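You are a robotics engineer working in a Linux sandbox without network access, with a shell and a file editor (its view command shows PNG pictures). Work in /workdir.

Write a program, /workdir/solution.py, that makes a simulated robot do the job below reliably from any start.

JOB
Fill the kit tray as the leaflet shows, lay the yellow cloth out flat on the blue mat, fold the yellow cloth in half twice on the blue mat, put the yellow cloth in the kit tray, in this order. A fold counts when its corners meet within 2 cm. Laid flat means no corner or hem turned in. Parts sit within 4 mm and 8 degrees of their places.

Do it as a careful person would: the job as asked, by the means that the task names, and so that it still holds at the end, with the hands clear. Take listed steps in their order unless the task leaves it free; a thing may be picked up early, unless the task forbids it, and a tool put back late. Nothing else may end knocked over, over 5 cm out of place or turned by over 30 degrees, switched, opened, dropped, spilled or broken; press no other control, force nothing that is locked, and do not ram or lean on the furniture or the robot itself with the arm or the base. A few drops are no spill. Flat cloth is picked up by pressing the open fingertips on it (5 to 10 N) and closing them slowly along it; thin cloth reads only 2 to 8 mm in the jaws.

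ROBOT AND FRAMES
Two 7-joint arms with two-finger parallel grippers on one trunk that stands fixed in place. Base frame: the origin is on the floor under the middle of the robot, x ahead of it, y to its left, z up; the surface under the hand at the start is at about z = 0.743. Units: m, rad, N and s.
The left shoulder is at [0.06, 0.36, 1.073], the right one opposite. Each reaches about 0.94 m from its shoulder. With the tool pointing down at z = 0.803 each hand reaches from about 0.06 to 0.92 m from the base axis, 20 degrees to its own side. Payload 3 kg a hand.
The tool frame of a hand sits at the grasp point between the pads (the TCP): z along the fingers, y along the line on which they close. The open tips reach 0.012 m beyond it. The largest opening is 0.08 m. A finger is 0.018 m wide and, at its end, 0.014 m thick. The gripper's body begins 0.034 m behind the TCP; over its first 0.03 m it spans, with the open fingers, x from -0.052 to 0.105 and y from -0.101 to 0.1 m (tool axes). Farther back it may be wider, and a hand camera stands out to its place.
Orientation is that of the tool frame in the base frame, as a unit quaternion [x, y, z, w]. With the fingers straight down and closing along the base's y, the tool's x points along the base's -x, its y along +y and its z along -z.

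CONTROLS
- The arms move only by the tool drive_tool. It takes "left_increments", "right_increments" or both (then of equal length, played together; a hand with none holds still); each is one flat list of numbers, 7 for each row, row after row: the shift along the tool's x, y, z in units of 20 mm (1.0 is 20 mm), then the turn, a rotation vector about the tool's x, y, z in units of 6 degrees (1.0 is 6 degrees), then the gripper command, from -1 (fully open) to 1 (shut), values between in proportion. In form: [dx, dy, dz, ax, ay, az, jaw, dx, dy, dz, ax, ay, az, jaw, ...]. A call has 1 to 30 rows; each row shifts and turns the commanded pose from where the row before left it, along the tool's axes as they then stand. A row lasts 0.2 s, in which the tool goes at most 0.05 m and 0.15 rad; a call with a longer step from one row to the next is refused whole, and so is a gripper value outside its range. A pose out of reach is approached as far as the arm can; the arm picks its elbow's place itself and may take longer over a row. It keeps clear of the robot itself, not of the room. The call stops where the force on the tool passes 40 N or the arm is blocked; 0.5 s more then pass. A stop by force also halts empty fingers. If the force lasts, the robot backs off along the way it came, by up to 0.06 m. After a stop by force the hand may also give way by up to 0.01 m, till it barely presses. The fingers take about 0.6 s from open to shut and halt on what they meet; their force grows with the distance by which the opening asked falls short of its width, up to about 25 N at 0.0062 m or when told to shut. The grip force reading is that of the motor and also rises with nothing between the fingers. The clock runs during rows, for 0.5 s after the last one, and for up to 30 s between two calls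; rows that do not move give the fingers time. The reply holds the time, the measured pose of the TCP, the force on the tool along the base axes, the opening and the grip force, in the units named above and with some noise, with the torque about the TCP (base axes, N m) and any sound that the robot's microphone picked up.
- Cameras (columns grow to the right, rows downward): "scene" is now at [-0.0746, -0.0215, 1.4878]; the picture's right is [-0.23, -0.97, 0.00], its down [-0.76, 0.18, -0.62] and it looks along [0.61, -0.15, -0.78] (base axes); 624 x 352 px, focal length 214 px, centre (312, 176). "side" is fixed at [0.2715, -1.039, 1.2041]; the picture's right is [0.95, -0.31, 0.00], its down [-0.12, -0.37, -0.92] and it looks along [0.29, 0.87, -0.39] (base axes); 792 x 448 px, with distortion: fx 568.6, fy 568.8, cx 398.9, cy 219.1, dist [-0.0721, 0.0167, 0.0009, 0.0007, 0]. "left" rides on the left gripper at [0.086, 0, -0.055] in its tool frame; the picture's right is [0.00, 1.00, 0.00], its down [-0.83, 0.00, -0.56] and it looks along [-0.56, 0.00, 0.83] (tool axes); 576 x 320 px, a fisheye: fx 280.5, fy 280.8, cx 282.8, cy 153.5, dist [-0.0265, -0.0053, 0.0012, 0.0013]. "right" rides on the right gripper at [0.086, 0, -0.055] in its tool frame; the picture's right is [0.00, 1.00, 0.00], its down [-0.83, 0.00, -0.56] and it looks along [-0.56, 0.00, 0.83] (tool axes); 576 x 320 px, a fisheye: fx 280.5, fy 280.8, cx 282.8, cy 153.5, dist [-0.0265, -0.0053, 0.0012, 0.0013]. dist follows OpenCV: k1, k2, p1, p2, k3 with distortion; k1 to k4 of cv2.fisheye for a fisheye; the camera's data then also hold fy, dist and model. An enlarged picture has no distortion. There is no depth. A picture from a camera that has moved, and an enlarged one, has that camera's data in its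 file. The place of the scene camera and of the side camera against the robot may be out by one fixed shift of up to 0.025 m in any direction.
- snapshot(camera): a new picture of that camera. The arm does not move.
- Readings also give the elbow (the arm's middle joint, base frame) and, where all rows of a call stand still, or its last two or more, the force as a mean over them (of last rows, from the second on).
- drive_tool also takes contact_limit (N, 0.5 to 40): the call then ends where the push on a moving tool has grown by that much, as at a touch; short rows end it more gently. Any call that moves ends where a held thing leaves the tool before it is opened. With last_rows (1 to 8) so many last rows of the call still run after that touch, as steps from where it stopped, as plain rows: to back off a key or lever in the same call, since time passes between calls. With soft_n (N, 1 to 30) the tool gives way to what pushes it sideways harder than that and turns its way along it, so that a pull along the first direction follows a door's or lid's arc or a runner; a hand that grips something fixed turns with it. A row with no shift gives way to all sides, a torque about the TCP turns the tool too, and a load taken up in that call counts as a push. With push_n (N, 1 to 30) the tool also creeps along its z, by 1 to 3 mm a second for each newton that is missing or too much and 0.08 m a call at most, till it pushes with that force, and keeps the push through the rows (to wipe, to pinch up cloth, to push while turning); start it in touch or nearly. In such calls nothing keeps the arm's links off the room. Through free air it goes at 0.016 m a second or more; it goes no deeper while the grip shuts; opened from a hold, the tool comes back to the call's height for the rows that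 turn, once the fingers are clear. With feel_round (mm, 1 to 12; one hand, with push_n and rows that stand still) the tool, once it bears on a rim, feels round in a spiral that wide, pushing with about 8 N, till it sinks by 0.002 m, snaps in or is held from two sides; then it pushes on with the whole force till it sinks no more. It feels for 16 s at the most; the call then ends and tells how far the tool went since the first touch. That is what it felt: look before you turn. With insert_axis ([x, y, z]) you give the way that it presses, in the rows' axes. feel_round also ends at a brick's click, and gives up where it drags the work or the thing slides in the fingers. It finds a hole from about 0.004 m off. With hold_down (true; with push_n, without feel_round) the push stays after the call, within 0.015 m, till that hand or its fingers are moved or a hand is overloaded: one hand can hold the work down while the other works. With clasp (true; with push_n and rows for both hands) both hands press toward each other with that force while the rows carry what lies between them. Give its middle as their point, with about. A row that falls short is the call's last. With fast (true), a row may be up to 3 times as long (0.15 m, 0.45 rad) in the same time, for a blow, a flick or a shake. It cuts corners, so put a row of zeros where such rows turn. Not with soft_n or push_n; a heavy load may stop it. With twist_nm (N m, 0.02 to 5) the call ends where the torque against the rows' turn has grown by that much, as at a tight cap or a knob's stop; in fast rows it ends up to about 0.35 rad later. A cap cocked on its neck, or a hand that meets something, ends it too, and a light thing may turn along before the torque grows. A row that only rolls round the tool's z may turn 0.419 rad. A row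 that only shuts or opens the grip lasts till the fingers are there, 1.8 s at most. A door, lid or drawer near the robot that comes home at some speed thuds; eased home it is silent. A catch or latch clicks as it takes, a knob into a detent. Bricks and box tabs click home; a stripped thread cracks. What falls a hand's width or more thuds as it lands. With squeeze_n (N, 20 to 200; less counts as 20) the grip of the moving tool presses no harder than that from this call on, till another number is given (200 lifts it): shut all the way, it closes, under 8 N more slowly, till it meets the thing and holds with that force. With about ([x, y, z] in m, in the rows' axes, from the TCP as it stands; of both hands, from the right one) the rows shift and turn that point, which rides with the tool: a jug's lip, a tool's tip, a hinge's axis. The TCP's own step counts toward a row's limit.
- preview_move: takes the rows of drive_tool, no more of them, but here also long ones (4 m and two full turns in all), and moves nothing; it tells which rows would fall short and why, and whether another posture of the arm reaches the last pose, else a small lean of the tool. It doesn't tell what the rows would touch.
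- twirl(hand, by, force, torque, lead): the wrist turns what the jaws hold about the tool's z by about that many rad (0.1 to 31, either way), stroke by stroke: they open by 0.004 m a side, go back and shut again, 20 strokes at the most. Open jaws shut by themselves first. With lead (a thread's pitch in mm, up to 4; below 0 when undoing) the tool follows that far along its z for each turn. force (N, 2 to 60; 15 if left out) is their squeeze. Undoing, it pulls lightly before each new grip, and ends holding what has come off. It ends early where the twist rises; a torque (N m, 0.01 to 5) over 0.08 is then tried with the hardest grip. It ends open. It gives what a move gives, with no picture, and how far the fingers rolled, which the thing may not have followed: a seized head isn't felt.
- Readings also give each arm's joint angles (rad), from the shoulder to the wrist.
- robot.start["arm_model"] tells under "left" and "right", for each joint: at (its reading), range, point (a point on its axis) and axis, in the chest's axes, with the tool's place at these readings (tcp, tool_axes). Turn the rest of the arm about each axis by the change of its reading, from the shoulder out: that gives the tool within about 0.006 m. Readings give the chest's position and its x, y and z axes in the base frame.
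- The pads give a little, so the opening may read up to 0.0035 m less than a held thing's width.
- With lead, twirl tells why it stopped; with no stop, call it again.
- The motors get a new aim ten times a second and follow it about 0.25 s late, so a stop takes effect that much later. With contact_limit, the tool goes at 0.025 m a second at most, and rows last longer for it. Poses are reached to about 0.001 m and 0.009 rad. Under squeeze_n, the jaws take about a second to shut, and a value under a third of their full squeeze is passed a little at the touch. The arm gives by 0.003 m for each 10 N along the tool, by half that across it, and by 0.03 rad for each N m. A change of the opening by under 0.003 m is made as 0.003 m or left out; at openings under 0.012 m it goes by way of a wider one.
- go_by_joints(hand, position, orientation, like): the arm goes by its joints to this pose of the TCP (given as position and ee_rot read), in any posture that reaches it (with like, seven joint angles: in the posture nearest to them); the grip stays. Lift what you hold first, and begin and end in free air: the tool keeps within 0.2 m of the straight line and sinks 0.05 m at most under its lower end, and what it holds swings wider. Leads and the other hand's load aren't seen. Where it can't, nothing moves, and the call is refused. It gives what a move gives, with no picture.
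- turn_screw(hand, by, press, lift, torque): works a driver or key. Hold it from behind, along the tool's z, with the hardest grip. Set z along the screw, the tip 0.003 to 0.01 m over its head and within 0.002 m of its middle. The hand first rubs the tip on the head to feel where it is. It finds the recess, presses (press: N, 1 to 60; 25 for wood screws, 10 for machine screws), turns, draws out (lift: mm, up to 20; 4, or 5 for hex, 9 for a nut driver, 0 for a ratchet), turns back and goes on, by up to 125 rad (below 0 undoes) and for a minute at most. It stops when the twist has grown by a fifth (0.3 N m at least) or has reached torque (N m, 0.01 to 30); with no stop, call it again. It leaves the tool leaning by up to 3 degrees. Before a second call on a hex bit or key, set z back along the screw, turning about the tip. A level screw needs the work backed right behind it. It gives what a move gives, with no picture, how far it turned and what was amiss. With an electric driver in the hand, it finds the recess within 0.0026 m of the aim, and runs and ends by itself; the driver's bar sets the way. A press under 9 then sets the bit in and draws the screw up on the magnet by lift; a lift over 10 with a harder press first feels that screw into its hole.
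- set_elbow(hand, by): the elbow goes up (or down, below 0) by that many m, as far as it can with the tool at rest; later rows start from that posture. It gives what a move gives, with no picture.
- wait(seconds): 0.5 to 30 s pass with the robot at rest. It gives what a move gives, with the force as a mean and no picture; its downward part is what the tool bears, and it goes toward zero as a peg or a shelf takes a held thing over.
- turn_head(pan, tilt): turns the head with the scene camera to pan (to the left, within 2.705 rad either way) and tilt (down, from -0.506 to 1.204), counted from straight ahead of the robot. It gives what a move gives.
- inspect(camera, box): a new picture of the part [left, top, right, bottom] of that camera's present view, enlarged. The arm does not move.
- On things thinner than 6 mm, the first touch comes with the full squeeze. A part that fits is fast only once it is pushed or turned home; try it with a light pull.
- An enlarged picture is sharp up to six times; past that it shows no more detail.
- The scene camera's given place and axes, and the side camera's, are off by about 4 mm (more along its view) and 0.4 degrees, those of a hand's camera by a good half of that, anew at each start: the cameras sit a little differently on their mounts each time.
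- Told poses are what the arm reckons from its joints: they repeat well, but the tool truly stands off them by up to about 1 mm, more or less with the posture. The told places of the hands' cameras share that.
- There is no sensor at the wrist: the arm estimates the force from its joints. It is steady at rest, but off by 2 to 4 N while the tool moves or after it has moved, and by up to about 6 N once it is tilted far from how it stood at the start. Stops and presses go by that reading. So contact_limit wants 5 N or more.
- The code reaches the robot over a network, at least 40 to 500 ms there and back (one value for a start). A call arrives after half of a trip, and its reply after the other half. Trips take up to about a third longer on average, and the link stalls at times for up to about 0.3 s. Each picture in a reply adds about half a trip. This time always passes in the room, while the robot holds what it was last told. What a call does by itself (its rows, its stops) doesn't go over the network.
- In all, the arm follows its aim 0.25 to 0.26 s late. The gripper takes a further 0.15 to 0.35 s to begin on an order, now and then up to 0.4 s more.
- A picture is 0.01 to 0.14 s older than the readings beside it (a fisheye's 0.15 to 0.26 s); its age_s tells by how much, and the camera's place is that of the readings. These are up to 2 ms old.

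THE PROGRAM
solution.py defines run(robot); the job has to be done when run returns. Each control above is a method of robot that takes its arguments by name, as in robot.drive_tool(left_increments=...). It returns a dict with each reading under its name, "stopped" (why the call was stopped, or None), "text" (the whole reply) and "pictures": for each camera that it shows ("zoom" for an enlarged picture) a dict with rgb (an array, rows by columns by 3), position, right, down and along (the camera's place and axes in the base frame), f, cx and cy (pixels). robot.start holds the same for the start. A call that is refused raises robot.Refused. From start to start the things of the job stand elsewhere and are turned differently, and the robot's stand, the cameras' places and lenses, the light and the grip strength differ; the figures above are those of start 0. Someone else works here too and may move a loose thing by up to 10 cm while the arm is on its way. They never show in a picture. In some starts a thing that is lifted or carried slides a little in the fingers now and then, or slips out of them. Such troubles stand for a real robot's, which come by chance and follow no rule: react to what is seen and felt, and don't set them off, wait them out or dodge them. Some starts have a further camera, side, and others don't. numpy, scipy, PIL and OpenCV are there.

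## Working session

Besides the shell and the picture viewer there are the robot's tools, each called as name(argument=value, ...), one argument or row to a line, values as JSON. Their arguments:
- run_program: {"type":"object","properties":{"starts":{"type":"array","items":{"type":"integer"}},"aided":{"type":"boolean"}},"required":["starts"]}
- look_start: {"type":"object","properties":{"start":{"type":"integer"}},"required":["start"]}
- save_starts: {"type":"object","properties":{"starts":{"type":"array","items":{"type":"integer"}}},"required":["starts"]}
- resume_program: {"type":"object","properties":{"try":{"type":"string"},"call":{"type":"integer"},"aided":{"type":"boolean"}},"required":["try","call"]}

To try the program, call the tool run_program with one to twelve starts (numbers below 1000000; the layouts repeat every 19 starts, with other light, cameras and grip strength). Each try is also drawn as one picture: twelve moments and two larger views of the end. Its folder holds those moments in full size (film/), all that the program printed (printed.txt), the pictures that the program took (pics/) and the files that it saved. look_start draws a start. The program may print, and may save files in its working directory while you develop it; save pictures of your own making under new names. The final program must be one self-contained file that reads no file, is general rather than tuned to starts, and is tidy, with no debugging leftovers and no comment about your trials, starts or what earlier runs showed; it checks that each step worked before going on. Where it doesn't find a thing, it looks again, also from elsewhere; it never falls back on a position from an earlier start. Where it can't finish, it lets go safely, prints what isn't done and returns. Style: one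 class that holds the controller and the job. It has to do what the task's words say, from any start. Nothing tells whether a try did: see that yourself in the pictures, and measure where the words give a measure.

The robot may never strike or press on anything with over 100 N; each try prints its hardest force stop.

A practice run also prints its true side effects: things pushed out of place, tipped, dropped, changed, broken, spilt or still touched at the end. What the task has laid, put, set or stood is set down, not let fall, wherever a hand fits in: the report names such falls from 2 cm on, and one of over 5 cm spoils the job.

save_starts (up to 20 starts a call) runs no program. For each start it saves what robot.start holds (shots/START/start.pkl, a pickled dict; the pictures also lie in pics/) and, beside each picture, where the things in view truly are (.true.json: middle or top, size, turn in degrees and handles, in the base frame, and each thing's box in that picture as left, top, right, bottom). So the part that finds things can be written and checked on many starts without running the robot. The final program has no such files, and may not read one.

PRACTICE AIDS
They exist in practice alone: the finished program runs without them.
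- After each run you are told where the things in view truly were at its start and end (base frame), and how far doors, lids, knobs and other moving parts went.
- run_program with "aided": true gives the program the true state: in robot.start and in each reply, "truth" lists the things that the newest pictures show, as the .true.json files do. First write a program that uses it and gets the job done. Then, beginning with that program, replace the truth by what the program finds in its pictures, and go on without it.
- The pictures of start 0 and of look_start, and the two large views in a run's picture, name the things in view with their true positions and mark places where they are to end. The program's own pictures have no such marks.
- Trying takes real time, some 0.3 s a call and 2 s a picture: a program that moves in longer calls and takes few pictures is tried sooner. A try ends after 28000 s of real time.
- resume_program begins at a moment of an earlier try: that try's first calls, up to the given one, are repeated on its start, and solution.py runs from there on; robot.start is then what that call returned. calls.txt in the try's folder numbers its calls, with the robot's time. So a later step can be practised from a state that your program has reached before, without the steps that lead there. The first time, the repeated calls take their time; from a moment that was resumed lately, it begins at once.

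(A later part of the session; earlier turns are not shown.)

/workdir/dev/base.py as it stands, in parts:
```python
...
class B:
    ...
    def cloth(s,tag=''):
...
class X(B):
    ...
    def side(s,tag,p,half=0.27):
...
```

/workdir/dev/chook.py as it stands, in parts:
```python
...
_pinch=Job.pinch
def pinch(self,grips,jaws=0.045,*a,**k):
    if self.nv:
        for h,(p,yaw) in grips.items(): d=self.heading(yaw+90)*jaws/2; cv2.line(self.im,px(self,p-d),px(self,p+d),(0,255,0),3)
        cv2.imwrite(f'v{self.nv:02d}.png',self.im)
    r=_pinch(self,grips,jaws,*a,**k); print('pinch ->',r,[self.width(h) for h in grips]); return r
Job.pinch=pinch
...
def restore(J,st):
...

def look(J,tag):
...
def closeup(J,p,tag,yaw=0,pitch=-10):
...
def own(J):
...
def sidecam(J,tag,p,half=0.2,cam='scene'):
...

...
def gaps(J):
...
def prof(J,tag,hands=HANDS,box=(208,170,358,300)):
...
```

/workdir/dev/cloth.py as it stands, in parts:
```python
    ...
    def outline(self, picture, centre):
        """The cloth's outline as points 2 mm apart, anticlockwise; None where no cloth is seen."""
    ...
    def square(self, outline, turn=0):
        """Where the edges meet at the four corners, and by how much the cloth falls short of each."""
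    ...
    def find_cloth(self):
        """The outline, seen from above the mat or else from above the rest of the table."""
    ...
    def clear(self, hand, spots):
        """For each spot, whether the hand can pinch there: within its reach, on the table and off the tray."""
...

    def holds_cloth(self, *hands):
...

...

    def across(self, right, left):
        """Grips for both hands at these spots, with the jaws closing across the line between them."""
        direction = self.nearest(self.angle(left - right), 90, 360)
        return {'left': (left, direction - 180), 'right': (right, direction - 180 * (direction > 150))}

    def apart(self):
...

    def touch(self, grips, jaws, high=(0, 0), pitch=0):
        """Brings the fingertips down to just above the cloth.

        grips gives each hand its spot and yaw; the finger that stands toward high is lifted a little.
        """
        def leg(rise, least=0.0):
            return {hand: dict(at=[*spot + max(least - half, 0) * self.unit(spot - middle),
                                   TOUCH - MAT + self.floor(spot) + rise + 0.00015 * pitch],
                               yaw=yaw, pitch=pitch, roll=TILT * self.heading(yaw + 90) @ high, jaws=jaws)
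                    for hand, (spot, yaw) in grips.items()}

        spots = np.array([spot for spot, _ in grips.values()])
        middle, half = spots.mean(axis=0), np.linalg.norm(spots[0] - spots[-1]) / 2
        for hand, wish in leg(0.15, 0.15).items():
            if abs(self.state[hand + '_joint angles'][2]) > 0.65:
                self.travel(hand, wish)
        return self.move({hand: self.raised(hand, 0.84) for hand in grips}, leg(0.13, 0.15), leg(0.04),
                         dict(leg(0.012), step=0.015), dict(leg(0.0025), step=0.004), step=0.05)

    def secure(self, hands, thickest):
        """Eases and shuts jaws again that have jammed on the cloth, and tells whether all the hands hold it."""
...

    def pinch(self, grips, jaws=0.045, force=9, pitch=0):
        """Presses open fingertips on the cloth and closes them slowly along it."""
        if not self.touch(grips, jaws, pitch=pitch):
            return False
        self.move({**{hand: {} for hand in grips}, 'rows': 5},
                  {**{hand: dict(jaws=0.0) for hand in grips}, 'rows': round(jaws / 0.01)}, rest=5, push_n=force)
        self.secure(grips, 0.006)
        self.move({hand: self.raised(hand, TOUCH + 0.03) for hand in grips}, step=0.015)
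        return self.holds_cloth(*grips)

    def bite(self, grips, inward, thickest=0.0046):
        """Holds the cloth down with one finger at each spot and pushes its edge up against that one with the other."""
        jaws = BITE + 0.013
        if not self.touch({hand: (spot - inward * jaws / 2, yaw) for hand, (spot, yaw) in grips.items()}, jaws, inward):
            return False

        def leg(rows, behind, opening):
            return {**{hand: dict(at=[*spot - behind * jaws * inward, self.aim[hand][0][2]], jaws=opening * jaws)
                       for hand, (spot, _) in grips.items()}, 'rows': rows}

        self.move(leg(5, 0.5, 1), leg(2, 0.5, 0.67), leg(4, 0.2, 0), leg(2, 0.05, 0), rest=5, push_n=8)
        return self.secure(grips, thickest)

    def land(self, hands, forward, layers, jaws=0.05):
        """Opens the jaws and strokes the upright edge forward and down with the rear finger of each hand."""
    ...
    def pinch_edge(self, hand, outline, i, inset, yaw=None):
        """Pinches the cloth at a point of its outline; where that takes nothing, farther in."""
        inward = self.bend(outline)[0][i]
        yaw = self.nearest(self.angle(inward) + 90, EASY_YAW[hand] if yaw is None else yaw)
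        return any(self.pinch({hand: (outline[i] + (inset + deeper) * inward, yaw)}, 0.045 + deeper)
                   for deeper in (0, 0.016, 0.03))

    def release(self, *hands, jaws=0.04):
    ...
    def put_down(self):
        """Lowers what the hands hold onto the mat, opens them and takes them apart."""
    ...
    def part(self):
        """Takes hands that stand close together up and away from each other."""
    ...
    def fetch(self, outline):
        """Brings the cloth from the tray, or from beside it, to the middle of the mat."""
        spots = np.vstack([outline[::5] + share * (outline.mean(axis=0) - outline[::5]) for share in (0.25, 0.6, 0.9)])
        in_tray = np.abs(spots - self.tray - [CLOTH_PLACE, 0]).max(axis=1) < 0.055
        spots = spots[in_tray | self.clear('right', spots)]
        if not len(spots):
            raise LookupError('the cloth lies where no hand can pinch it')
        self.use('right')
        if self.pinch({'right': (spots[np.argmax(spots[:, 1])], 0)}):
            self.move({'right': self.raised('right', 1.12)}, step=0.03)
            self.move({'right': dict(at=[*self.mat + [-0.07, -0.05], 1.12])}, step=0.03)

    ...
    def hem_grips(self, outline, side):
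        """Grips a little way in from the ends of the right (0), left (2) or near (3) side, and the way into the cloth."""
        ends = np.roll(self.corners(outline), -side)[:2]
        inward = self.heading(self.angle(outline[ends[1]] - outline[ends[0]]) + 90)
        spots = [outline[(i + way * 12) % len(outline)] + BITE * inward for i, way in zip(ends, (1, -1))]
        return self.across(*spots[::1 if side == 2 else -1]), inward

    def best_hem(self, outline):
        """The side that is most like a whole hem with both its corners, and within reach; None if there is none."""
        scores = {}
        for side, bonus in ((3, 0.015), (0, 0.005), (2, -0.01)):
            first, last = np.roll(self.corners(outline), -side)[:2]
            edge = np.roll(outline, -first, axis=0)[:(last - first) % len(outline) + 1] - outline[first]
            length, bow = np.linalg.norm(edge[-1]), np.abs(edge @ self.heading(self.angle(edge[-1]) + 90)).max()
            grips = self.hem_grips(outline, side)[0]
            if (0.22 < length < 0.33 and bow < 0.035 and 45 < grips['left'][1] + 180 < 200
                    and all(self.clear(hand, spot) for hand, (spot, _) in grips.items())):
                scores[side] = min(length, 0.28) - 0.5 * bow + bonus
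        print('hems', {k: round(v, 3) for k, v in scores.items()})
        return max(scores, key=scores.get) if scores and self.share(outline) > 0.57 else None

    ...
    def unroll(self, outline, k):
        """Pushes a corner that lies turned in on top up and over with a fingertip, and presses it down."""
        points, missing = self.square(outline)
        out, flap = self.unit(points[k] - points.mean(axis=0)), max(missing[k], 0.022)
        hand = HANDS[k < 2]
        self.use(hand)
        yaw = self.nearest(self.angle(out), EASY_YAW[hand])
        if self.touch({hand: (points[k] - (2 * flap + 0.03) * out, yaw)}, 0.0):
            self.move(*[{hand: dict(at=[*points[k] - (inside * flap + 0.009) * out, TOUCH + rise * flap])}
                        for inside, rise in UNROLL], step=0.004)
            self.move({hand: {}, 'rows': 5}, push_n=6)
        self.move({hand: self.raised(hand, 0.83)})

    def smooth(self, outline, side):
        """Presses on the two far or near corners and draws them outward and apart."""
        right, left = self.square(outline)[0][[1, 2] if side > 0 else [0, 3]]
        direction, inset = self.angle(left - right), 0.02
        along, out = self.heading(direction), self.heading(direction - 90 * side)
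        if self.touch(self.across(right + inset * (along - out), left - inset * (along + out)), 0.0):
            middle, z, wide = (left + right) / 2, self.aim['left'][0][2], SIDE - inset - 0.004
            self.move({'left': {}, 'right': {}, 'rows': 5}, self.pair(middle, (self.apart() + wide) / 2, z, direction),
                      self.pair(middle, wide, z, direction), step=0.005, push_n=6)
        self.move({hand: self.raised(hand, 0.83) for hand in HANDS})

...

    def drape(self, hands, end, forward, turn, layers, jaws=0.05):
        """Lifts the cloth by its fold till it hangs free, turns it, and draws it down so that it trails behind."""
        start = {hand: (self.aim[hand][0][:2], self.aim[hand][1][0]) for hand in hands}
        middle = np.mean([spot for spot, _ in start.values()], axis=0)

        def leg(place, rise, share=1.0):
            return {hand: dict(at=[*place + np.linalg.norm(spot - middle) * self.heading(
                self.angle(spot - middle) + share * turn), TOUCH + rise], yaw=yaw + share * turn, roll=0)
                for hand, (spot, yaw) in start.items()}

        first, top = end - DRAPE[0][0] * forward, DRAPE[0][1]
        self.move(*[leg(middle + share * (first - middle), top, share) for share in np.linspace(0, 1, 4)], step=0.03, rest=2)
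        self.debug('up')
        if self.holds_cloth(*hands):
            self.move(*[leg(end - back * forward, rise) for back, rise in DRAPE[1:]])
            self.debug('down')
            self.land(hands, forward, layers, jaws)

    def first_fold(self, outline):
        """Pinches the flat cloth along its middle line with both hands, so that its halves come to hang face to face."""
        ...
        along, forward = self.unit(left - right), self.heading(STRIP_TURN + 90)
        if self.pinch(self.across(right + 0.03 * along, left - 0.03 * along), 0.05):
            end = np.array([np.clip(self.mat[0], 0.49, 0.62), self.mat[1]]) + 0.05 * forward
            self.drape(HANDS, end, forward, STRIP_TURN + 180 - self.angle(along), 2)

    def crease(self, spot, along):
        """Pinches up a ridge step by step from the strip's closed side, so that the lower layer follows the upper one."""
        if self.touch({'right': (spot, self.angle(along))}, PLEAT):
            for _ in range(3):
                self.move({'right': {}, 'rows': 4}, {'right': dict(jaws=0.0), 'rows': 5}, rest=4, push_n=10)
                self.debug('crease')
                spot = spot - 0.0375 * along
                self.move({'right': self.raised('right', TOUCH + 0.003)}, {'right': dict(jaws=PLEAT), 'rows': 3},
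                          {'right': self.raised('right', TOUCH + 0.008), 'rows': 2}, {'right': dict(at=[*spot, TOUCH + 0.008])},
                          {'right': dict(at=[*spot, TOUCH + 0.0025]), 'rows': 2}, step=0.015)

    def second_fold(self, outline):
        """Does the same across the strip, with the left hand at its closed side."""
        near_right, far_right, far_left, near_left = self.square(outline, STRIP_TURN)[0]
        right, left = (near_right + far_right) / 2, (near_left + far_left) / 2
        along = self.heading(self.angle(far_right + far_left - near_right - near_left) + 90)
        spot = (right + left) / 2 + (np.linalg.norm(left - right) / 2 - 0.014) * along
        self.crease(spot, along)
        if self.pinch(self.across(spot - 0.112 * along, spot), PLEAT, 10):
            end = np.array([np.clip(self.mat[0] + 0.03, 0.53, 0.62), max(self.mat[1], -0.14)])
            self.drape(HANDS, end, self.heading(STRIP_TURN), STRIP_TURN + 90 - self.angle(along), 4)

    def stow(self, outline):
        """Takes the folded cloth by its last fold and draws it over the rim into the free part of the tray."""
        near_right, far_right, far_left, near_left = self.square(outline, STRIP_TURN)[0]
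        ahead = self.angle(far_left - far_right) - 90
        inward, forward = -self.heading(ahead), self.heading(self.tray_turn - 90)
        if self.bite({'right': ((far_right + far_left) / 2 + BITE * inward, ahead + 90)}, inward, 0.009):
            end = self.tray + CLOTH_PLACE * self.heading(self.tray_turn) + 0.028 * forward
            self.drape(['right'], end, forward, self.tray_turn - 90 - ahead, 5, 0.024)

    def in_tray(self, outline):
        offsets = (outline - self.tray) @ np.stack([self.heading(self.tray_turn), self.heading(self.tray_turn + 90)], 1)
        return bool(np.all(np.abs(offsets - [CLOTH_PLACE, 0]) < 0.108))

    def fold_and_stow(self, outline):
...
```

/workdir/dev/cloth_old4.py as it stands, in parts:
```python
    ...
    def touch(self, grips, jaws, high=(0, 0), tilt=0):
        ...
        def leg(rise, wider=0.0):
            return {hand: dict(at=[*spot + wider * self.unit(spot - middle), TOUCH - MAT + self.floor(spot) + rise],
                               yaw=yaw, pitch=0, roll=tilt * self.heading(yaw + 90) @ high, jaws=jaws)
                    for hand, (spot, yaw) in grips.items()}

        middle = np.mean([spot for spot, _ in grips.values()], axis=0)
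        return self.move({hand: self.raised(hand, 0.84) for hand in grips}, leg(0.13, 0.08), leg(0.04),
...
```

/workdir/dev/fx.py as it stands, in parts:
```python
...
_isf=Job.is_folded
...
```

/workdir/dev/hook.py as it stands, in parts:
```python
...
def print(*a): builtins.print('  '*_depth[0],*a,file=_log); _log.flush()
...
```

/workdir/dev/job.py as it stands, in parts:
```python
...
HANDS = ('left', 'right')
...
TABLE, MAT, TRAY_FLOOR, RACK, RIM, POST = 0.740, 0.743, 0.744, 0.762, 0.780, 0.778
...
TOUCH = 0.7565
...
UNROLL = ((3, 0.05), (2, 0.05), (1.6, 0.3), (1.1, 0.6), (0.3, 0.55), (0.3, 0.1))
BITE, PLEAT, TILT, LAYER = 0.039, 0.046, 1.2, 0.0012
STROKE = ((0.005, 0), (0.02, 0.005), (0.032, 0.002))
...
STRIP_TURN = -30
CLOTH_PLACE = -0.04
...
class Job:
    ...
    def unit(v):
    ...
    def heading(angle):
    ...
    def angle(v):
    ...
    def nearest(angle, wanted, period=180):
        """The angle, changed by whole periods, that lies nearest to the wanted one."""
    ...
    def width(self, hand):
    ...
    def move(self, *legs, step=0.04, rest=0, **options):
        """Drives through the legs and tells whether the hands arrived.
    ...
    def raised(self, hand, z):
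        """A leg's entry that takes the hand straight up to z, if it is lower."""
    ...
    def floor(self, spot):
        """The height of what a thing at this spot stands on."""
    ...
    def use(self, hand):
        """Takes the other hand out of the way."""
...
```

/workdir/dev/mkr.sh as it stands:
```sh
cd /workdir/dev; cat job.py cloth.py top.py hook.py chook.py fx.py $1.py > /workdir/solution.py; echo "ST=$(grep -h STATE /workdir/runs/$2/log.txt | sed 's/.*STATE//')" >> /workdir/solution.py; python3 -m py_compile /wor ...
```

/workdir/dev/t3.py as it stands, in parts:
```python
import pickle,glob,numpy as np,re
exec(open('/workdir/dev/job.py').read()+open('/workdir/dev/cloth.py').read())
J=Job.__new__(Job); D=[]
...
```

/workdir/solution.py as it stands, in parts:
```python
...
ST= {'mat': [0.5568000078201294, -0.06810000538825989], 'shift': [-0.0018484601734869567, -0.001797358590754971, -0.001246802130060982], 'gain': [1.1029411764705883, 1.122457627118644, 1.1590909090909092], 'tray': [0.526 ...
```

resume_program(
  try="077_start32",
  call=239,
  aided=true,
)

```text
start 32: the program ran to its end; ended at 624 s after 59 calls; force stops 0; side effects: none; picture: runs/089_start32/film.png
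truly, at the start (base frame, m): green service fuse middle [0.515, 0.286, 0.765], turned -145.0 degrees; red service fuse middle [0.492, 0.34, 0.765], turned 35.0 degrees; blue service fuse middle [0.385, 0.276, 0.765], turned 121.0 degrees; yellow service fuse middle [0.453, 0.168, 0.765], turned 53.0 degrees; purple tape roll middle [0.441, 0.429, 0.749], turned -129.0 degrees; yellow cloth middle [0.649, 0.293, 0.757], its own corners [[0.666, 0.39, 0.741], [0.646, 0.3, 0.741], [0.603, 0.157, 0.741], [0.578, 0.321, 0.742]], 26% lying open; blue mat top [0.56, -0.07, 0.743], turned -90.0 degrees; kit tray top [0.49, -0.415, 0.744], turned -90.0 degrees; service kit leaflet middle [0.933, -0.275, 0.873], turned -84.0 degrees; kit tray middle [0.53, -0.415, 0.76], turned -90.0 degrees
truly, at the end (base frame, m): green service fuse middle [0.639, -0.328, 0.769], turned -118.0 degrees; red service fuse middle [0.639, -0.361, 0.769], turned 64.0 degrees; blue service fuse middle [0.64, -0.396, 0.769], turned 129.0 degrees; yellow service fuse middle [0.639, -0.429, 0.769], turned 70.0 degrees; purple tape roll middle [0.639, -0.486, 0.771], turned -102.0 degrees; yellow cloth middle [0.492, -0.405, 0.747], its own corners [[0.42, -0.358, 0.752], [0.425, -0.328, 0.75], [0.43, -0.325, 0.748], [0.426, -0.334, 0.745]], 28% lying open; blue mat top [0.56, -0.07, 0.743], turned -90.0 degrees; kit tray top [0.49, -0.415, 0.744], turned -90.0 degrees; kit tray middle [0.53, -0.415, 0.76], turned -90.0 degrees
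```

```bash
cd /workdir && sh dev/res.sh 380 5
```

```text
089_start32
 DBG crease [0.0029] -184 -32 z0 | -184 -29 z0 | 62 -176 z0 | 61 -176 z2
 DBG crease [0.0036] -160 -10 z0 | -160 -7 z0 | 74 -141 z0 | 72 -142 z2
 DBG crease [0.0034] -139 9 z0 | -139 11 z0 | 87 -109 z0 | 85 -109 z2
 jam [0.0031, 0.0079]
 pinch -> True [0.0031, 0.0036]
 DBG up [0.0031, 0.0036] -51 -57 z31 | -49 -56 z31 | -36 -48 z33 | -29 -48 z35
 DBG down [0.0031, 0.0036] -153 3 z1 | -152 1 z1 | -141 13 z1 | -136 10 z0
 folded 2 0.1525 0.1621 0.929 [ 3.  4.  0. 17.] [151. 145. 152. 166.]
 RES f2 T [19] c 33
 RES tray [ 0.52882415 -0.4154973 ] 0.0 call 39
 pinch -> True [0.0079]
 DBG up [0.0029] -50 2 z37 | -51 -3 z20 | -44 -11 z21 | -47 -20 z29
 DBG down [0.0026] -66 102 z4 | -68 115 z6 | -60 119 z4 | -63 109 z1
 folded 3 0.156 0.165 0.919 [ 9. -1.  4.  9.] [148. 140. 159. 174.]
 RES f3 T [34] c 56
 RES False True
 RES end 420 -358 z8 | 425 -328 z6 | 430 -325 z4 | 426 -334 z1
```

View /workdir/dev/m.png

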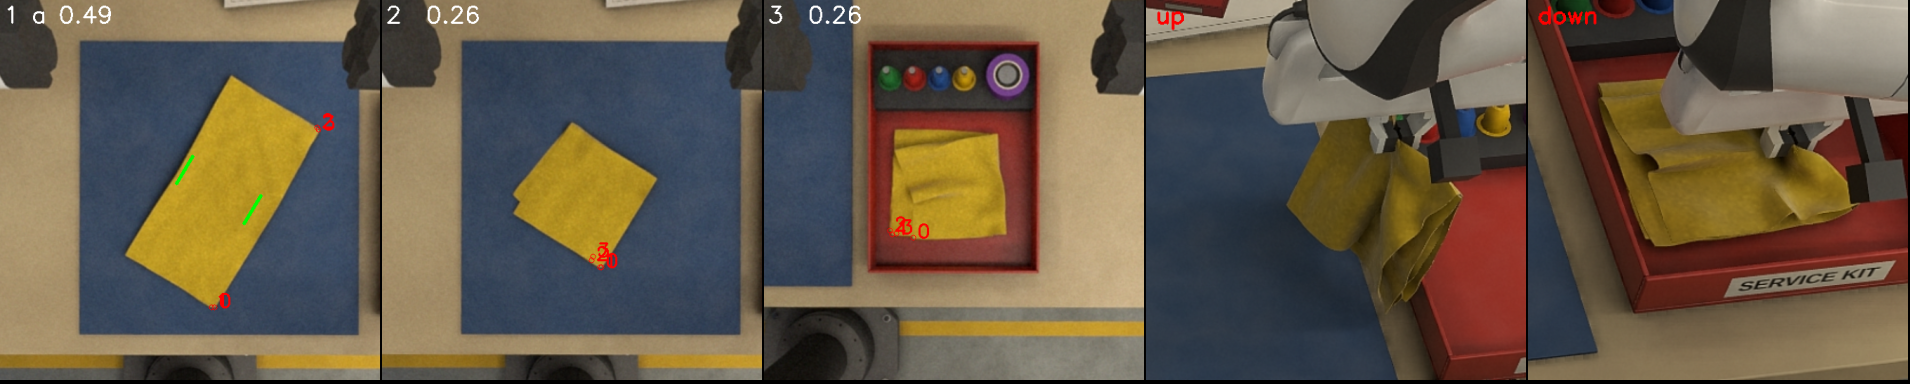

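```bash
cd /workdir && python3 - <<'EOF'
s=open('dev/cloth.py').read()
a=s.index('    def crease'); b=s.index('    def in_tray')
s=s[:a]+'''    def crease(self, spot, along):
        """Pinches up a ridge step by step from the strip's closed side, so that the lower layer follows the upper one."""
        if self.touch({'right': (spot, self.angle(along))}, PLEAT + 0.008):
            for _ in range(3):
                self.move({'right': {}, 'rows': 4}, {'right': dict(jaws=0.0), 'rows': 4}, rest=4, push_n=10)
                self.debug('crease')
                spot = spot - 0.0375 * along
                self.move({'right': self.raised('right', TOUCH + 0.003)}, {'right': dict(jaws=PLEAT), 'rows': 3},
                          {'right': self.raised('right', TOUCH + 0.008), 'rows': 2}, {'right': dict(at=[*spot, TOUCH + 0.008])},
                          {'right': dict(at=[*spot, TOUCH + 0.0025]), 'rows': 2}, step=0.015)

    def second_fold(self, outline):
        """Does the same across the strip, and leaves the ridge standing."""
        near_right, far_right, far_left, near_left = self.square(outline, STRIP_TURN)[0]
        right, left = (near_right + far_right) / 2, (near_left + far_left) / 2
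        along = self.heading(self.angle(far_right + far_left - near_right - near_left) + 90)
        spot = (right + left) / 2 + (np.linalg.norm(left - right) / 2 - 0.014) * along
        self.crease(spot, along)
        if self.pinch(self.across(spot - 0.112 * along, spot), PLEAT, 10):
            end = np.array([np.clip(self.mat[0] + 0.03, 0.53, 0.62), max(self.mat[1], -0.14)])
            if self.drape(HANDS, end, self.heading(STRIP_TURN), STRIP_TURN + 90 - self.angle(along)):
                self.move({hand: dict(at=[*self.aim[hand][0][:2], TOUCH + 0.004]) for hand in HANDS})
                self.release(*HANDS, jaws=0.02)

    def stow(self, outline):
        """Takes the folded cloth by its ridge and draws it over the rim into the free part of the tray."""
        near_right, far_right, far_left, near_left = self.square(outline, STRIP_TURN)[0]
        ahead = self.angle(far_left - far_right) - 90
        inward, forward = -self.heading(ahead), self.heading(self.tray_turn - 90)
        if self.bite({'right': ((far_right + far_left) / 2 + BITE * inward, ahead + 90)}, inward, 0.009):
            end = self.tray + CLOTH_PLACE * self.heading(self.tray_turn) + 0.028 * forward
            if self.drape(['right'], end, forward, self.tray_turn - 90 - ahead):
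                self.land(['right'], forward, 5, 0.024)

'''+s[b:]
s=s.replace("def drape(self, hands, end, forward, turn, layers, jaws=0.05):","def drape(self, hands, end, forward, turn):")
s=s.replace("""            self.debug('down')
            self.land(hands, forward, layers, jaws)
""","""            self.debug('down')
        return self.holds_cloth(*hands)
""")
s=s.replace("""            self.drape(HANDS, end, forward, STRIP_TURN + 180 - self.angle(along), 2)
""","""            if self.drape(HANDS, end, forward, STRIP_TURN + 180 - self.angle(along)):
                self.land(HANDS, forward, 2)
""")
open('dev/cloth.py','w').write(s)
s=open('dev/job.py').read()
s=s.replace("0.039, 0.046, 1.2","0.039, 0.034, 1.2")
open('dev/job.py','w').write(s)
EOF
cat > dev/d4.py <<'EOF'
def dev(J):
    restore(J,ST); o=look(J,'a')
    _pi=J.pinch
    def pi(g,*a):
        J.move({'right':J.raised('right',0.85)}); look(J,'creased'); r=_pi(g,*a); prof(J,'pinched'); return r
    J.pinch=pi
    J.second_fold(o); prof(J,'free',box=(208,110,358,240)); J.put_down(); o=J.find_cloth(); _isf(J,o,2); print('RES',gaps(J),'call',J.ncall)
    P=J.square(o,STRIP_TURN)[0]; closeup(J,(P[1]+P[2])/2,'flap',60,20)
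    J.use('left'); sidecam(J,'flap',[*(P[1]+P[2])/2,0.75],0.12); print('RES call',J.ncall)
EOF
sh dev/mkr.sh d4 048_start32
```

```text
(no output)
```

resume_program(
  try="077_start32",
  call=239,
  aided=true,
)

```text
start 32: the program ran to its end; ended at 588 s after 46 calls; force stops 0; side effects: none; picture: runs/090_start32/film.png
truly, at the start (base frame, m): green service fuse middle [0.515, 0.286, 0.765], turned -145.0 degrees; red service fuse middle [0.492, 0.34, 0.765], turned 35.0 degrees; blue service fuse middle [0.385, 0.276, 0.765], turned 121.0 degrees; yellow service fuse middle [0.453, 0.168, 0.765], turned 53.0 degrees; purple tape roll middle [0.441, 0.429, 0.749], turned -129.0 degrees; yellow cloth middle [0.649, 0.293, 0.757], its own corners [[0.666, 0.39, 0.741], [0.646, 0.3, 0.741], [0.603, 0.157, 0.741], [0.578, 0.321, 0.742]], 26% lying open; blue mat top [0.56, -0.07, 0.743], turned -90.0 degrees; kit tray top [0.49, -0.415, 0.744], turned -90.0 degrees; service kit leaflet middle [0.933, -0.275, 0.873], turned -84.0 degrees; kit tray middle [0.53, -0.415, 0.76], turned -90.0 degrees
truly, at the end (base frame, m): green service fuse middle [0.639, -0.328, 0.769], turned -118.0 degrees; red service fuse middle [0.639, -0.361, 0.769], turned 64.0 degrees; blue service fuse middle [0.64, -0.396, 0.769], turned 129.0 degrees; yellow service fuse middle [0.639, -0.429, 0.769], turned 70.0 degrees; purple tape roll middle [0.639, -0.486, 0.771], turned -102.0 degrees; yellow cloth middle [0.531, -0.027, 0.748], its own corners [[0.432, -0.065, 0.744], [0.433, 0.009, 0.744], [0.439, 0.012, 0.744], [0.443, -0.061, 0.744]], 29% lying open; blue mat top [0.56, -0.07, 0.743], turned -90.0 degrees; kit tray top [0.49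, -0.415, 0.744], turned -90.0 degrees; kit tray middle [0.53, -0.415, 0.76], turned -90.0 degrees
```

```bash
cd /workdir && sh dev/res.sh 440 4
```

```text
090_start32
 DBG crease [0.0029] -184 -32 z0 | -185 -29 z0 | 62 -176 z0 | 60 -176 z2
 DBG crease [0.0029] -160 -6 z0 | -160 -3 z0 | 78 -143 z0 | 76 -143 z2
 DBG crease [0.0022] -141 19 z0 | -142 22 z0 | 91 -110 z0 | 90 -110 z2
 pinch -> True [0.0043, 0.0022]
 DBG up [0.0043, 0.0022] -46 -60 z31 | -8 -10 z0 | 1 -14 z0 | -38 -55 z35
 DBG down [0.0046, 0.0022] -152 4 z0 | -148 79 z0 | -143 81 z0 | -142 8 z0
 folded 2 0.1642 0.1846 0.814 [30.  1.  4.  6.] [143. 148. 148. 162.]
 RES [6, 11, 70, 73, 74, 77] call 40
 RES call 46
```

View /workdir/dev/m.png

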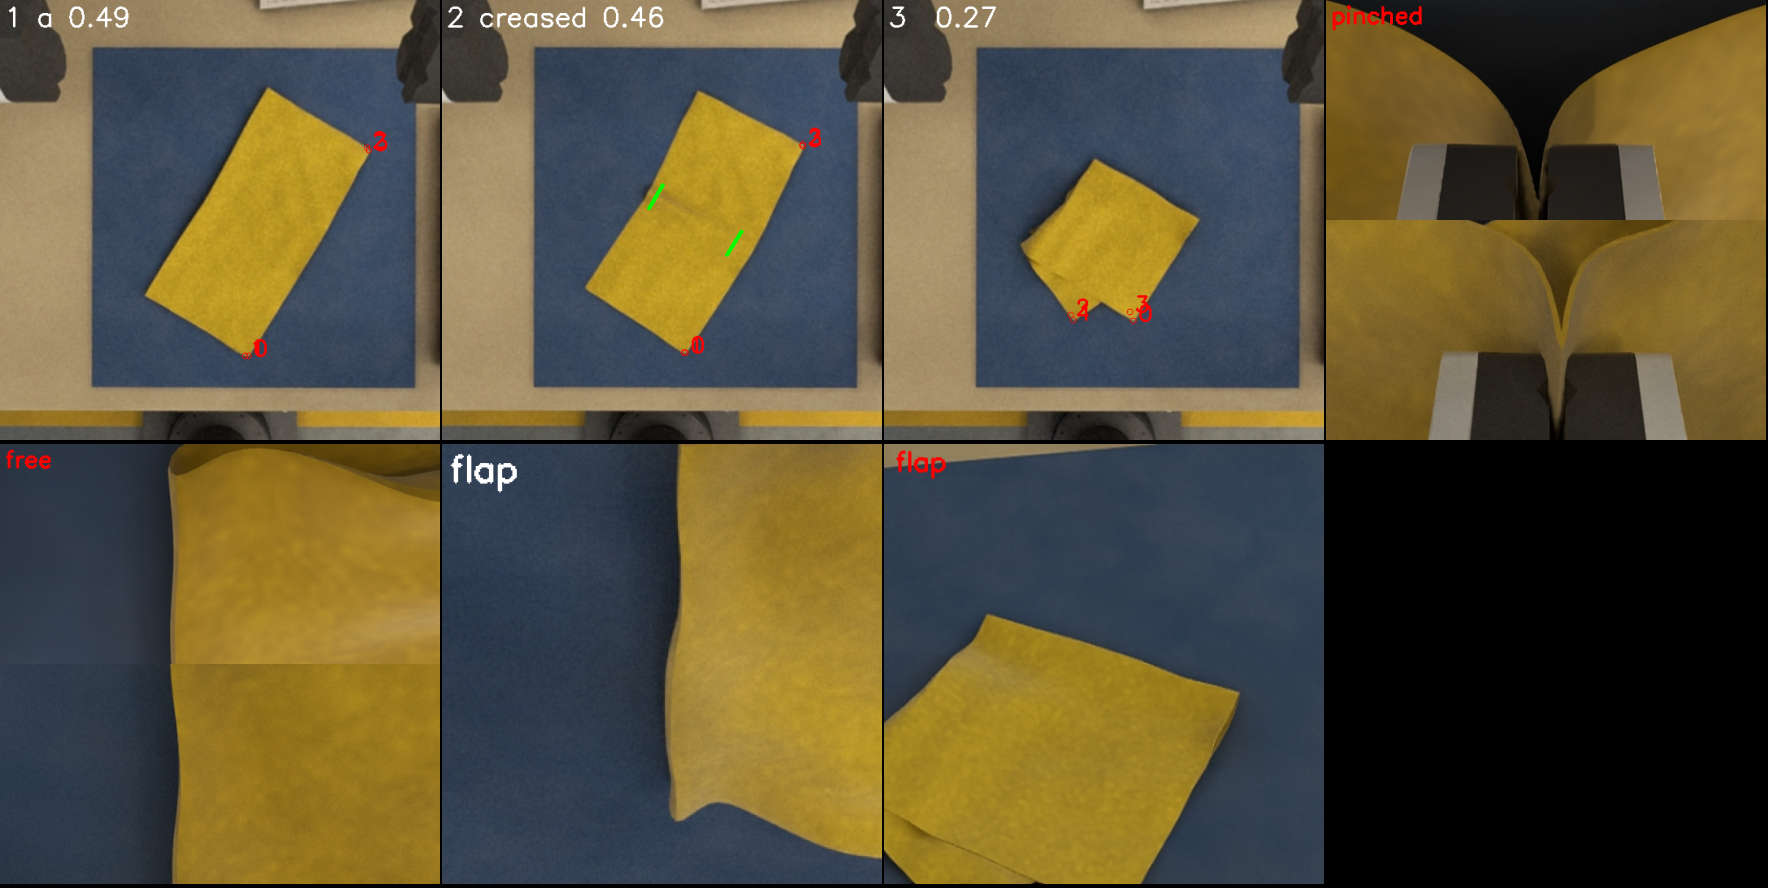

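```bash
cd /workdir && python3 - <<'EOF'
s=open('dev/cloth.py').read()
a=s.index('    def crease'); b=s.index('    def stow')
s=s[:a]+'''    def crease(self, spots, yaw):
        """Pinches up a ridge at one spot after the other, so that the lower layer comes to follow the upper one."""
        if self.touch({'right': (spots[0], yaw, PLEAT)}):
            for spot in [*spots[1:], spots[-1]]:
                self.move({'right': {}, 'rows': 4}, {'right': dict(jaws=0.0), 'rows': 5}, rest=4, push_n=10)
                self.debug('crease')
                self.move({'right': self.raised('right', TOUCH + 0.003)}, {'right': dict(jaws=PLEAT), 'rows': 3},
                          {'right': self.raised('right', TOUCH + 0.008), 'rows': 2}, {'right': dict(at=[*spot, TOUCH + 0.008])},
                          {'right': dict(at=[*spot, TOUCH + 0.0025]), 'rows': 2}, step=0.015)

    def second_fold(self, outline):
        """Does the same across the strip, after creasing it from its closed side."""
        near_right, far_right, far_left, near_left = self.square(outline, STRIP_TURN)[0]
        right, left = (near_right + far_right) / 2, (near_left + far_left) / 2
        along = self.heading(self.angle(far_right + far_left - near_right - near_left) + 90)
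        spot = (right + left) / 2 + (np.linalg.norm(left - right) / 2 - 0.014) * along
        for insets in ((0, 0.037, 0.075), (0.05, 0.075, 0.097)):
            self.crease(spot - np.outer(insets, along), self.angle(along))
            if self.pinch(self.across(spot - 0.112 * along, spot, PLEAT, PLEAT - 0.01), 10) and self.width('right') > 0.0026:
                end = np.array([np.clip(self.mat[0] + 0.03, 0.53, 0.62), max(self.mat[1], -0.14)])
                if self.drape(HANDS, end, self.heading(STRIP_TURN), STRIP_TURN + 90 - self.angle(along)):
                    self.move({hand: dict(at=[*self.aim[hand][0][:2], TOUCH + 0.004]) for hand in HANDS})
                    self.release(*HANDS, jaws=0.02)
                return
            self.move({hand: dict(at=[*self.aim[hand][0][:2], TOUCH + 0.003]) for hand in HANDS}, step=0.015)
            self.put_down()
            self.use('right')

'''+s[b:]
def rep(a,b,n=1):
    global s
    assert s.count(a)>=1,a
    s=s.replace(a,b)
rep('''    def across(self, right, left):
        """Grips for both hands at these spots, with the jaws closing across the line between them."""
        direction = self.nearest(self.angle(left - right), 90, 360)
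        return {'left': (left, direction - 180), 'right': (right, direction - 180 * (direction > 150))}
''','''    def across(self, right, left, *jaws):
        """Grips for both hands at these spots, with the jaws closing across the line between them."""
        direction = self.nearest(self.angle(left - right), 90, 360)
        return {'left': (left, direction - 180, jaws[-1]), 'right': (right, direction - 180 * (direction > 150), jaws[0])}
''')
rep('''    def touch(self, grips, jaws, high=(0, 0), pitch=0):''','''    def touch(self, grips, high=(0, 0)):''')
rep("grips gives each hand its spot and yaw;","grips gives each hand its spot, yaw and opening;")
rep('''                                   TOUCH - MAT + self.floor(spot) + rise + 0.00015 * pitch],
                               yaw=yaw, pitch=pitch, roll=TILT * self.heading(yaw + 90) @ high, jaws=jaws)
                    for hand, (spot, yaw) in grips.items()}

        spots = np.array([spot for spot, _ in grips.values()])''','''                                   TOUCH - MAT + self.floor(spot) + rise],
                               yaw=yaw, pitch=0, roll=TILT * self.heading(yaw + 90) @ high, jaws=jaws)
                    for hand, (spot, yaw, jaws) in grips.items()}

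        spots = np.array([grip[0] for grip in grips.values()])''')
rep('''    def pinch(self, grips, jaws=0.045, force=9, pitch=0):''','''    def pinch(self, grips, force=9):''')
rep("if not self.touch(grips, jaws, pitch=pitch):","if not self.touch(grips):")
rep("'rows': round(jaws / 0.01)}, rest=5","'rows': 5}, rest=5")
rep('''        jaws = BITE + 0.013
        if not self.touch({hand: (spot - inward * jaws / 2, yaw) for hand, (spot, yaw) in grips.items()}, jaws, inward):''',
'''        if not self.touch({hand: (spot - inward * jaws / 2, yaw, jaws) for hand, (spot, yaw, jaws) in grips.items()}, inward):''')
rep("for hand, (spot, _) in grips.items()}, 'rows': rows}","for hand, (spot, _, jaws) in grips.items()}, 'rows': rows}")
rep("self.pinch({hand: (outline[i] + (inset + deeper) * inward, yaw)}, 0.045 + deeper)","self.pinch({hand: (outline[i] + (inset + deeper) * inward, yaw, PLEAT + deeper)})")
rep("self.pinch({'right': (spots[np.argmax(spots[:, 1])], 0)})","self.pinch({'right': (spots[np.argmax(spots[:, 1])], 0, PLEAT)})")
rep("return self.across(*spots[::1 if side == 2 else -1]), inward","return self.across(*spots[::1 if side == 2 else -1], BITE + 0.013), inward")
rep("all(self.clear(hand, spot) for hand, (spot, _) in grips.items())","all(self.clear(hand, grip[0]) for hand, grip in grips.items())")
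rep("self.touch({hand: (points[k] - (2 * flap + 0.03) * out, yaw)}, 0.0)","self.touch({hand: (points[k] - (2 * flap + 0.03) * out, yaw, 0.0)})")
rep("left - inset * (along + out)), 0.0):","left - inset * (along + out), 0.0)):")
rep("self.pinch(self.across(right + 0.03 * along, left - 0.03 * along), 0.05)","self.pinch(self.across(right + 0.03 * along, left - 0.03 * along, PLEAT))")
rep("+ BITE * inward, ahead + 90)}","+ BITE * inward, ahead + 90, BITE + 0.013)}")
open('dev/cloth.py','w').write(s)
s=open('dev/job.py').read()
rep("0.039, 0.034, 1.2","0.039, 0.046, 1.2")
open('dev/job.py','w').write(s)
s=open('dev/chook.py').read()
rep("def pinch(self,grips,jaws=0.045,*a,**k):","def pinch(self,grips,*a,**k):")
rep("for h,(p,yaw) in grips.items(): d=","for h,(p,yaw,jaws) in grips.items(): d=")
rep("_pinch(self,grips,jaws,*a,**k)","_pinch(self,grips,*a,**k)")
open('dev/chook.py','w').write(s)
EOF
cat > dev/d4.py <<'EOF'
def dev(J):
    restore(J,ST); o=look(J,'a')
    _pi=J.pinch
    def pi(g,*a):
        r=_pi(g,*a); prof(J,'pinched',box=(208,170,358,320)); return r
    J.pinch=pi
    J.second_fold(o); J.put_down(); o=J.find_cloth(); _isf(J,o,2); print('RES',gaps(J),'call',J.ncall)
    P=J.square(o,STRIP_TURN)[0]; closeup(J,(P[1]+P[2])/2,'flap',60,20)
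    J.use('left'); sidecam(J,'flap',[*(P[1]+P[2])/2,0.75],0.12); print('RES call',J.ncall)
EOF
sh dev/mkr.sh d4 048_start32
```

```text
(no output)
```

resume_program(
  try="077_start32",
  call=239,
  aided=true,
)

```text
start 32: the program ran to its end; ended at 657 s after 66 calls; force stops 0; side effects: none; picture: runs/091_start32/film.png
truly, at the start (base frame, m): green service fuse middle [0.515, 0.286, 0.765], turned -145.0 degrees; red service fuse middle [0.492, 0.34, 0.765], turned 35.0 degrees; blue service fuse middle [0.385, 0.276, 0.765], turned 121.0 degrees; yellow service fuse middle [0.453, 0.168, 0.765], turned 53.0 degrees; purple tape roll middle [0.441, 0.429, 0.749], turned -129.0 degrees; yellow cloth middle [0.649, 0.293, 0.757], its own corners [[0.666, 0.39, 0.741], [0.646, 0.3, 0.741], [0.603, 0.157, 0.741], [0.578, 0.321, 0.742]], 26% lying open; blue mat top [0.56, -0.07, 0.743], turned -90.0 degrees; kit tray top [0.49, -0.415, 0.744], turned -90.0 degrees; service kit leaflet middle [0.933, -0.275, 0.873], turned -84.0 degrees; kit tray middle [0.53, -0.415, 0.76], turned -90.0 degrees
truly, at the end (base frame, m): green service fuse middle [0.639, -0.328, 0.769], turned -118.0 degrees; red service fuse middle [0.639, -0.361, 0.769], turned 64.0 degrees; blue service fuse middle [0.64, -0.396, 0.769], turned 129.0 degrees; yellow service fuse middle [0.639, -0.429, 0.769], turned 70.0 degrees; purple tape roll middle [0.639, -0.486, 0.771], turned -102.0 degrees; yellow cloth middle [0.539, -0.028, 0.75], its own corners [[0.443, -0.076, 0.744], [0.435, 0.003, 0.749], [0.452, -0.017, 0.754], [0.454, -0.038, 0.746]], 32% lying open; blue mat top [0.56, -0.07, 0.743], turned -90.0 degrees; kit tray top [0.49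, -0.415, 0.744], turned -90.0 degrees; kit tray middle [0.53, -0.415, 0.76], turned -90.0 degrees
```

```bash
cd /workdir && sh dev/res.sh 380 5
```

```text
091_start32
 DBG crease [0.0034] -184 -32 z0 | -184 -29 z0 | 62 -175 z0 | 60 -176 z2
 DBG crease [0.0077] -160 -9 z0 | -160 -6 z0 | 74 -143 z0 | 72 -143 z2
 DBG crease [0.0024] -140 16 z0 | -142 20 z0 | 90 -103 z0 | 84 -99 z3
 pinch -> True [0.0022, 0.0022]
 DBG crease [0.0026] -144 -13 z0 | -152 -4 z1 | 86 -114 z0 | 69 -109 z3
 DBG crease [0.0024] -128 -5 z0 | -138 3 z0 | 100 -94 z0 | 86 -90 z3
 DBG crease [0.0024] -120 13 z0 | -130 28 z1 | 105 -78 z0 | 92 -74 z3
 jam [0.011, 0.0103]
 jam [0.0029, 0.0101]
 pinch -> True [0.0029, 0.0101]
 DBG up [0.0029, 0.0101] -50 -62 z50 | -21 3 z-1 | -9 -10 z9 | -14 -43 z33
 DBG down [0.0029, 0.0101] -141 -8 z0 | -150 72 z9 | -132 51 z13 | -132 30 z2
 folded 2 0.1807 0.1858 0.782 [-6.  8.  5. 17.] [196. 144. 153.  86.]
 RES [21, 26, 39, 45, 59, 79] call 60
 RES call 66
```

View /workdir/dev/m.png

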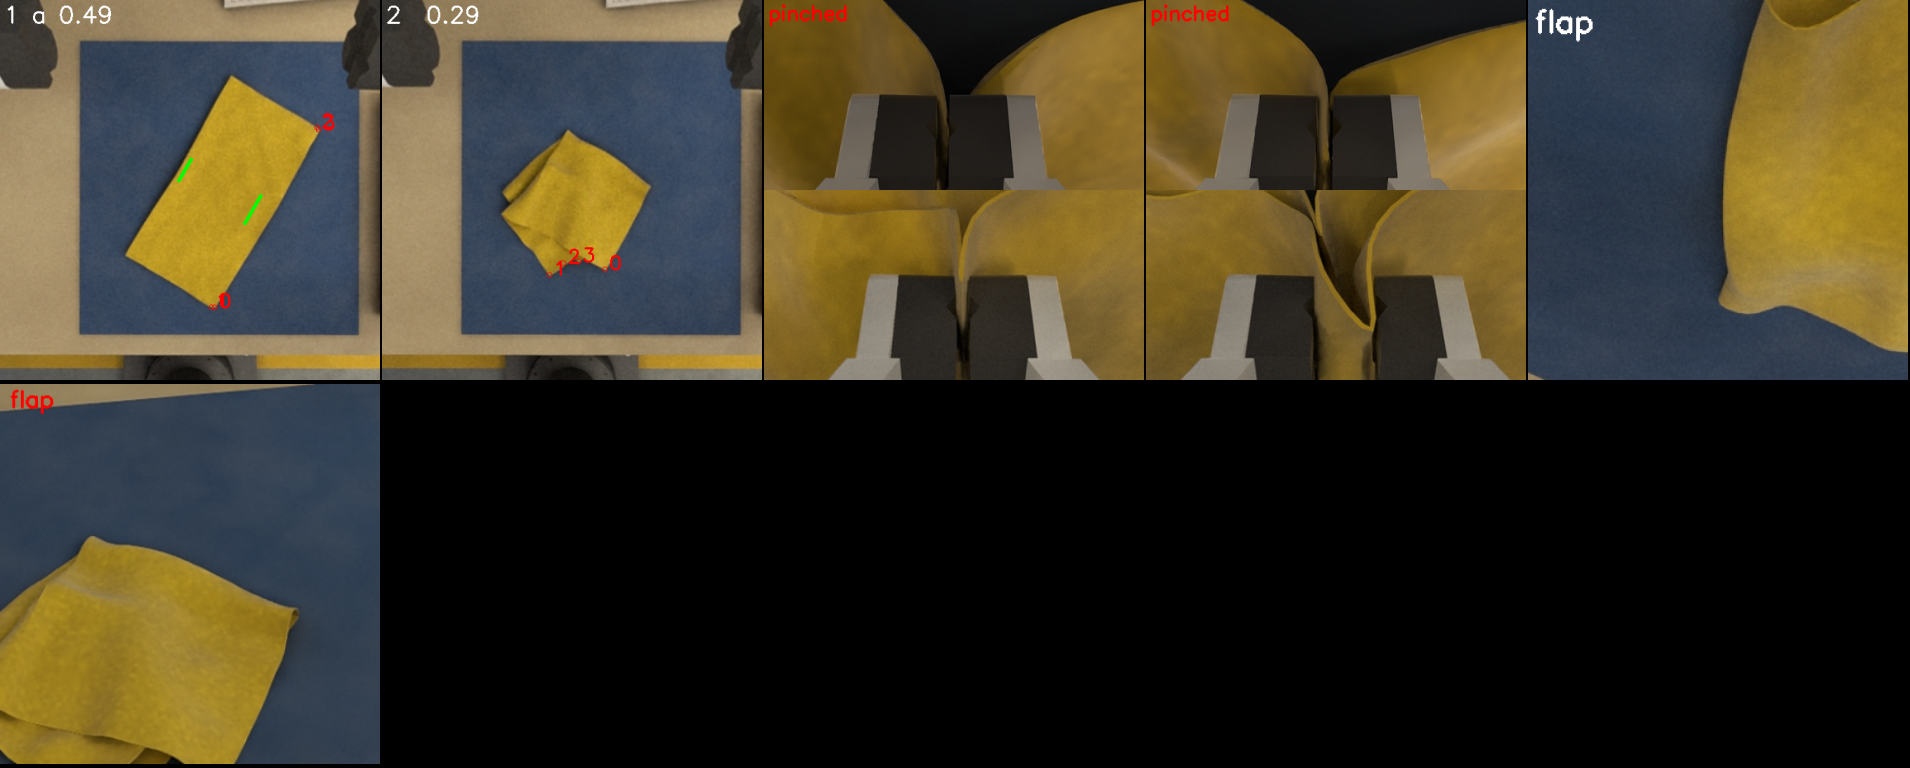

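```bash
cd /workdir && cat > dev/d4.py <<'EOF'
def rp(J,tag): prof(J,tag,['right'],(218,160,348,290))
def trial(J,cell,ls,lift,rs,rf,pre=0):
    k0=own(J); near,far=(k0[0,:2]+k0[1,:2])/2,(k0[2,:2]+k0[3,:2])/2; f=J.unit(far-near); along=J.heading(J.angle(f)+90)
    edge=near+(far-near)*(0.5+cell/16); spot=edge+0.133*along
    g=J.across(spot-0.112*along,spot,rs,ls); H={h:{} for h in g}
    def rel(tag):
        k=own(J); d=(k-k0)[:,:2]; print('RES',tag,'w',J.width('left'),J.width('right'),'long',np.round(d@f*1000),'across',np.round(d@along*1000))
    def squeeze(h,w,force,rows=5): J.move({h:{},'rows':4},{h:dict(jaws=w),'rows':rows},rest=4,push_n=force)
    down=lambda h,z:{h:dict(at=[*g[h][0],TOUCH+z])}
    J.touch(g); J.move(down('right',0.014)); squeeze('left',0.0,10)
    J.move(down('left',lift),step=0.015); rel(f'--- {cell} {ls} {lift} {rs} {rf} lifted'); rp(J,f'{cell} lift {lift}')
    if rf: J.move(down('right',0.0025),step=0.004); squeeze('right',0.0,rf)
    else: J.move(down('right',0.002),{'right':dict(jaws=0.0),'rows':5},step=0.004,rest=3)
    w=J.width('right'); J.secure(HANDS,0.006)
    J.move({**down('left',0.045),**down('right',0.045)},step=0.015); rel(f'up ({w})'); rp(J,f'{rs} {rf}')
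    J.move({**down('left',0.003),**down('right',0.003)},step=0.015)
    J.move({**H,'rows':4},{**{h:dict(jaws=0.08) for h in g},'rows':7},rest=3,push_n=7); J.move({h:J.raised(h,0.8) for h in g})
    J.move({h:dict(jaws=0.04) for h in g},{**down('left',0.0025),**down('right',0.0025)},step=0.012)
    J.move({**H,'rows':4},{**{h:dict(jaws=0.08) for h in g},'rows':5},rest=3,push_n=7); J.move({h:J.raised(h,0.8) for h in g}); rel('undone')
def dev(J):
    restore(J,ST); o=look(J,'a')
    for t in TRIALS: trial(J,*t)
    J.part(); look(J,'b')
TRIALS=[(0,0.042,0.025,0.035,9),(-3,0.042,0.025,0.035,9),(3,0.042,0.04,0.05,0)]
EOF
sh dev/mkr.sh d4 048_start32
```

```text
(no output)
```

resume_program(
  try="077_start32",
  call=239,
  aided=true,
)

```text
start 32: the program ran to its end; ended at 648 s after 67 calls; force stops 0; side effects: none; picture: runs/092_start32/film.png
truly, at the start (base frame, m): green service fuse middle [0.515, 0.286, 0.765], turned -145.0 degrees; red service fuse middle [0.492, 0.34, 0.765], turned 35.0 degrees; blue service fuse middle [0.385, 0.276, 0.765], turned 121.0 degrees; yellow service fuse middle [0.453, 0.168, 0.765], turned 53.0 degrees; purple tape roll middle [0.441, 0.429, 0.749], turned -129.0 degrees; yellow cloth middle [0.649, 0.293, 0.757], its own corners [[0.666, 0.39, 0.741], [0.646, 0.3, 0.741], [0.603, 0.157, 0.741], [0.578, 0.321, 0.742]], 26% lying open; blue mat top [0.56, -0.07, 0.743], turned -90.0 degrees; kit tray top [0.49, -0.415, 0.744], turned -90.0 degrees; service kit leaflet middle [0.933, -0.275, 0.873], turned -84.0 degrees; kit tray middle [0.53, -0.415, 0.76], turned -90.0 degrees
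truly, at the end (base frame, m): green service fuse middle [0.639, -0.328, 0.769], turned -118.0 degrees; red service fuse middle [0.639, -0.361, 0.769], turned 64.0 degrees; blue service fuse middle [0.64, -0.396, 0.769], turned 129.0 degrees; yellow service fuse middle [0.639, -0.429, 0.769], turned 70.0 degrees; purple tape roll middle [0.639, -0.486, 0.771], turned -102.0 degrees; yellow cloth middle [0.539, -0.062, 0.747], its own corners [[0.391, -0.095, 0.744], [0.385, -0.08, 0.745], [0.667, -0.165, 0.744], [0.638, -0.16, 0.752]], 46% lying open; blue mat top [0.56, -0.07, 0.743], turned -90.0 degrees; kit tray top [0.49, -0.415, 0.744], turned -90.0 degrees
```

```bash
cd /workdir && sh dev/res.sh 380 4
```

```text
092_start32
 RES --- 0 0.042 0.025 0.035 9 lifted w 0.0031 0.0348 long [ 6.  6. -6. -5.] across [14. 13. 16. 19.]
 RES up (0.005) w 0.0031 0.0048 long [ 29.  29. -26. -28.] across [3. 3. 5. 8.]
 RES undone w 0.0799 0.0799 long [-21. -20. -24. -24.] across [-8. -9. 19. 23.]
 RES --- -3 0.042 0.025 0.035 9 lifted w 0.0022 0.0348 long [-2. -1. -5. -4.] across [8. 7. 6. 5.]
 RES up (0.0019) w 0.0022 0.0019 long [ 38.   6. -13. -21.] across [-13.  11.   5.   0.]
 RES undone w 0.0799 0.0799 long [10.  0.  1. -3.] across [-9.  0.  6.  3.]
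 RES --- 3 0.042 0.04 0.05 0 lifted w 0.0019 0.0504 long [7. 7. 3. 6.] across [ 3.  1. 21. 23.]
 RES up (0.0041) w 0.0019 0.0022 long [ 25.  17.   2. -36.] across [-8. -2. 26. 13.]
 RES undone w 0.0799 0.0799 long [26. 25. 23.  0.] across [-14. -13.  23.  17.]
```

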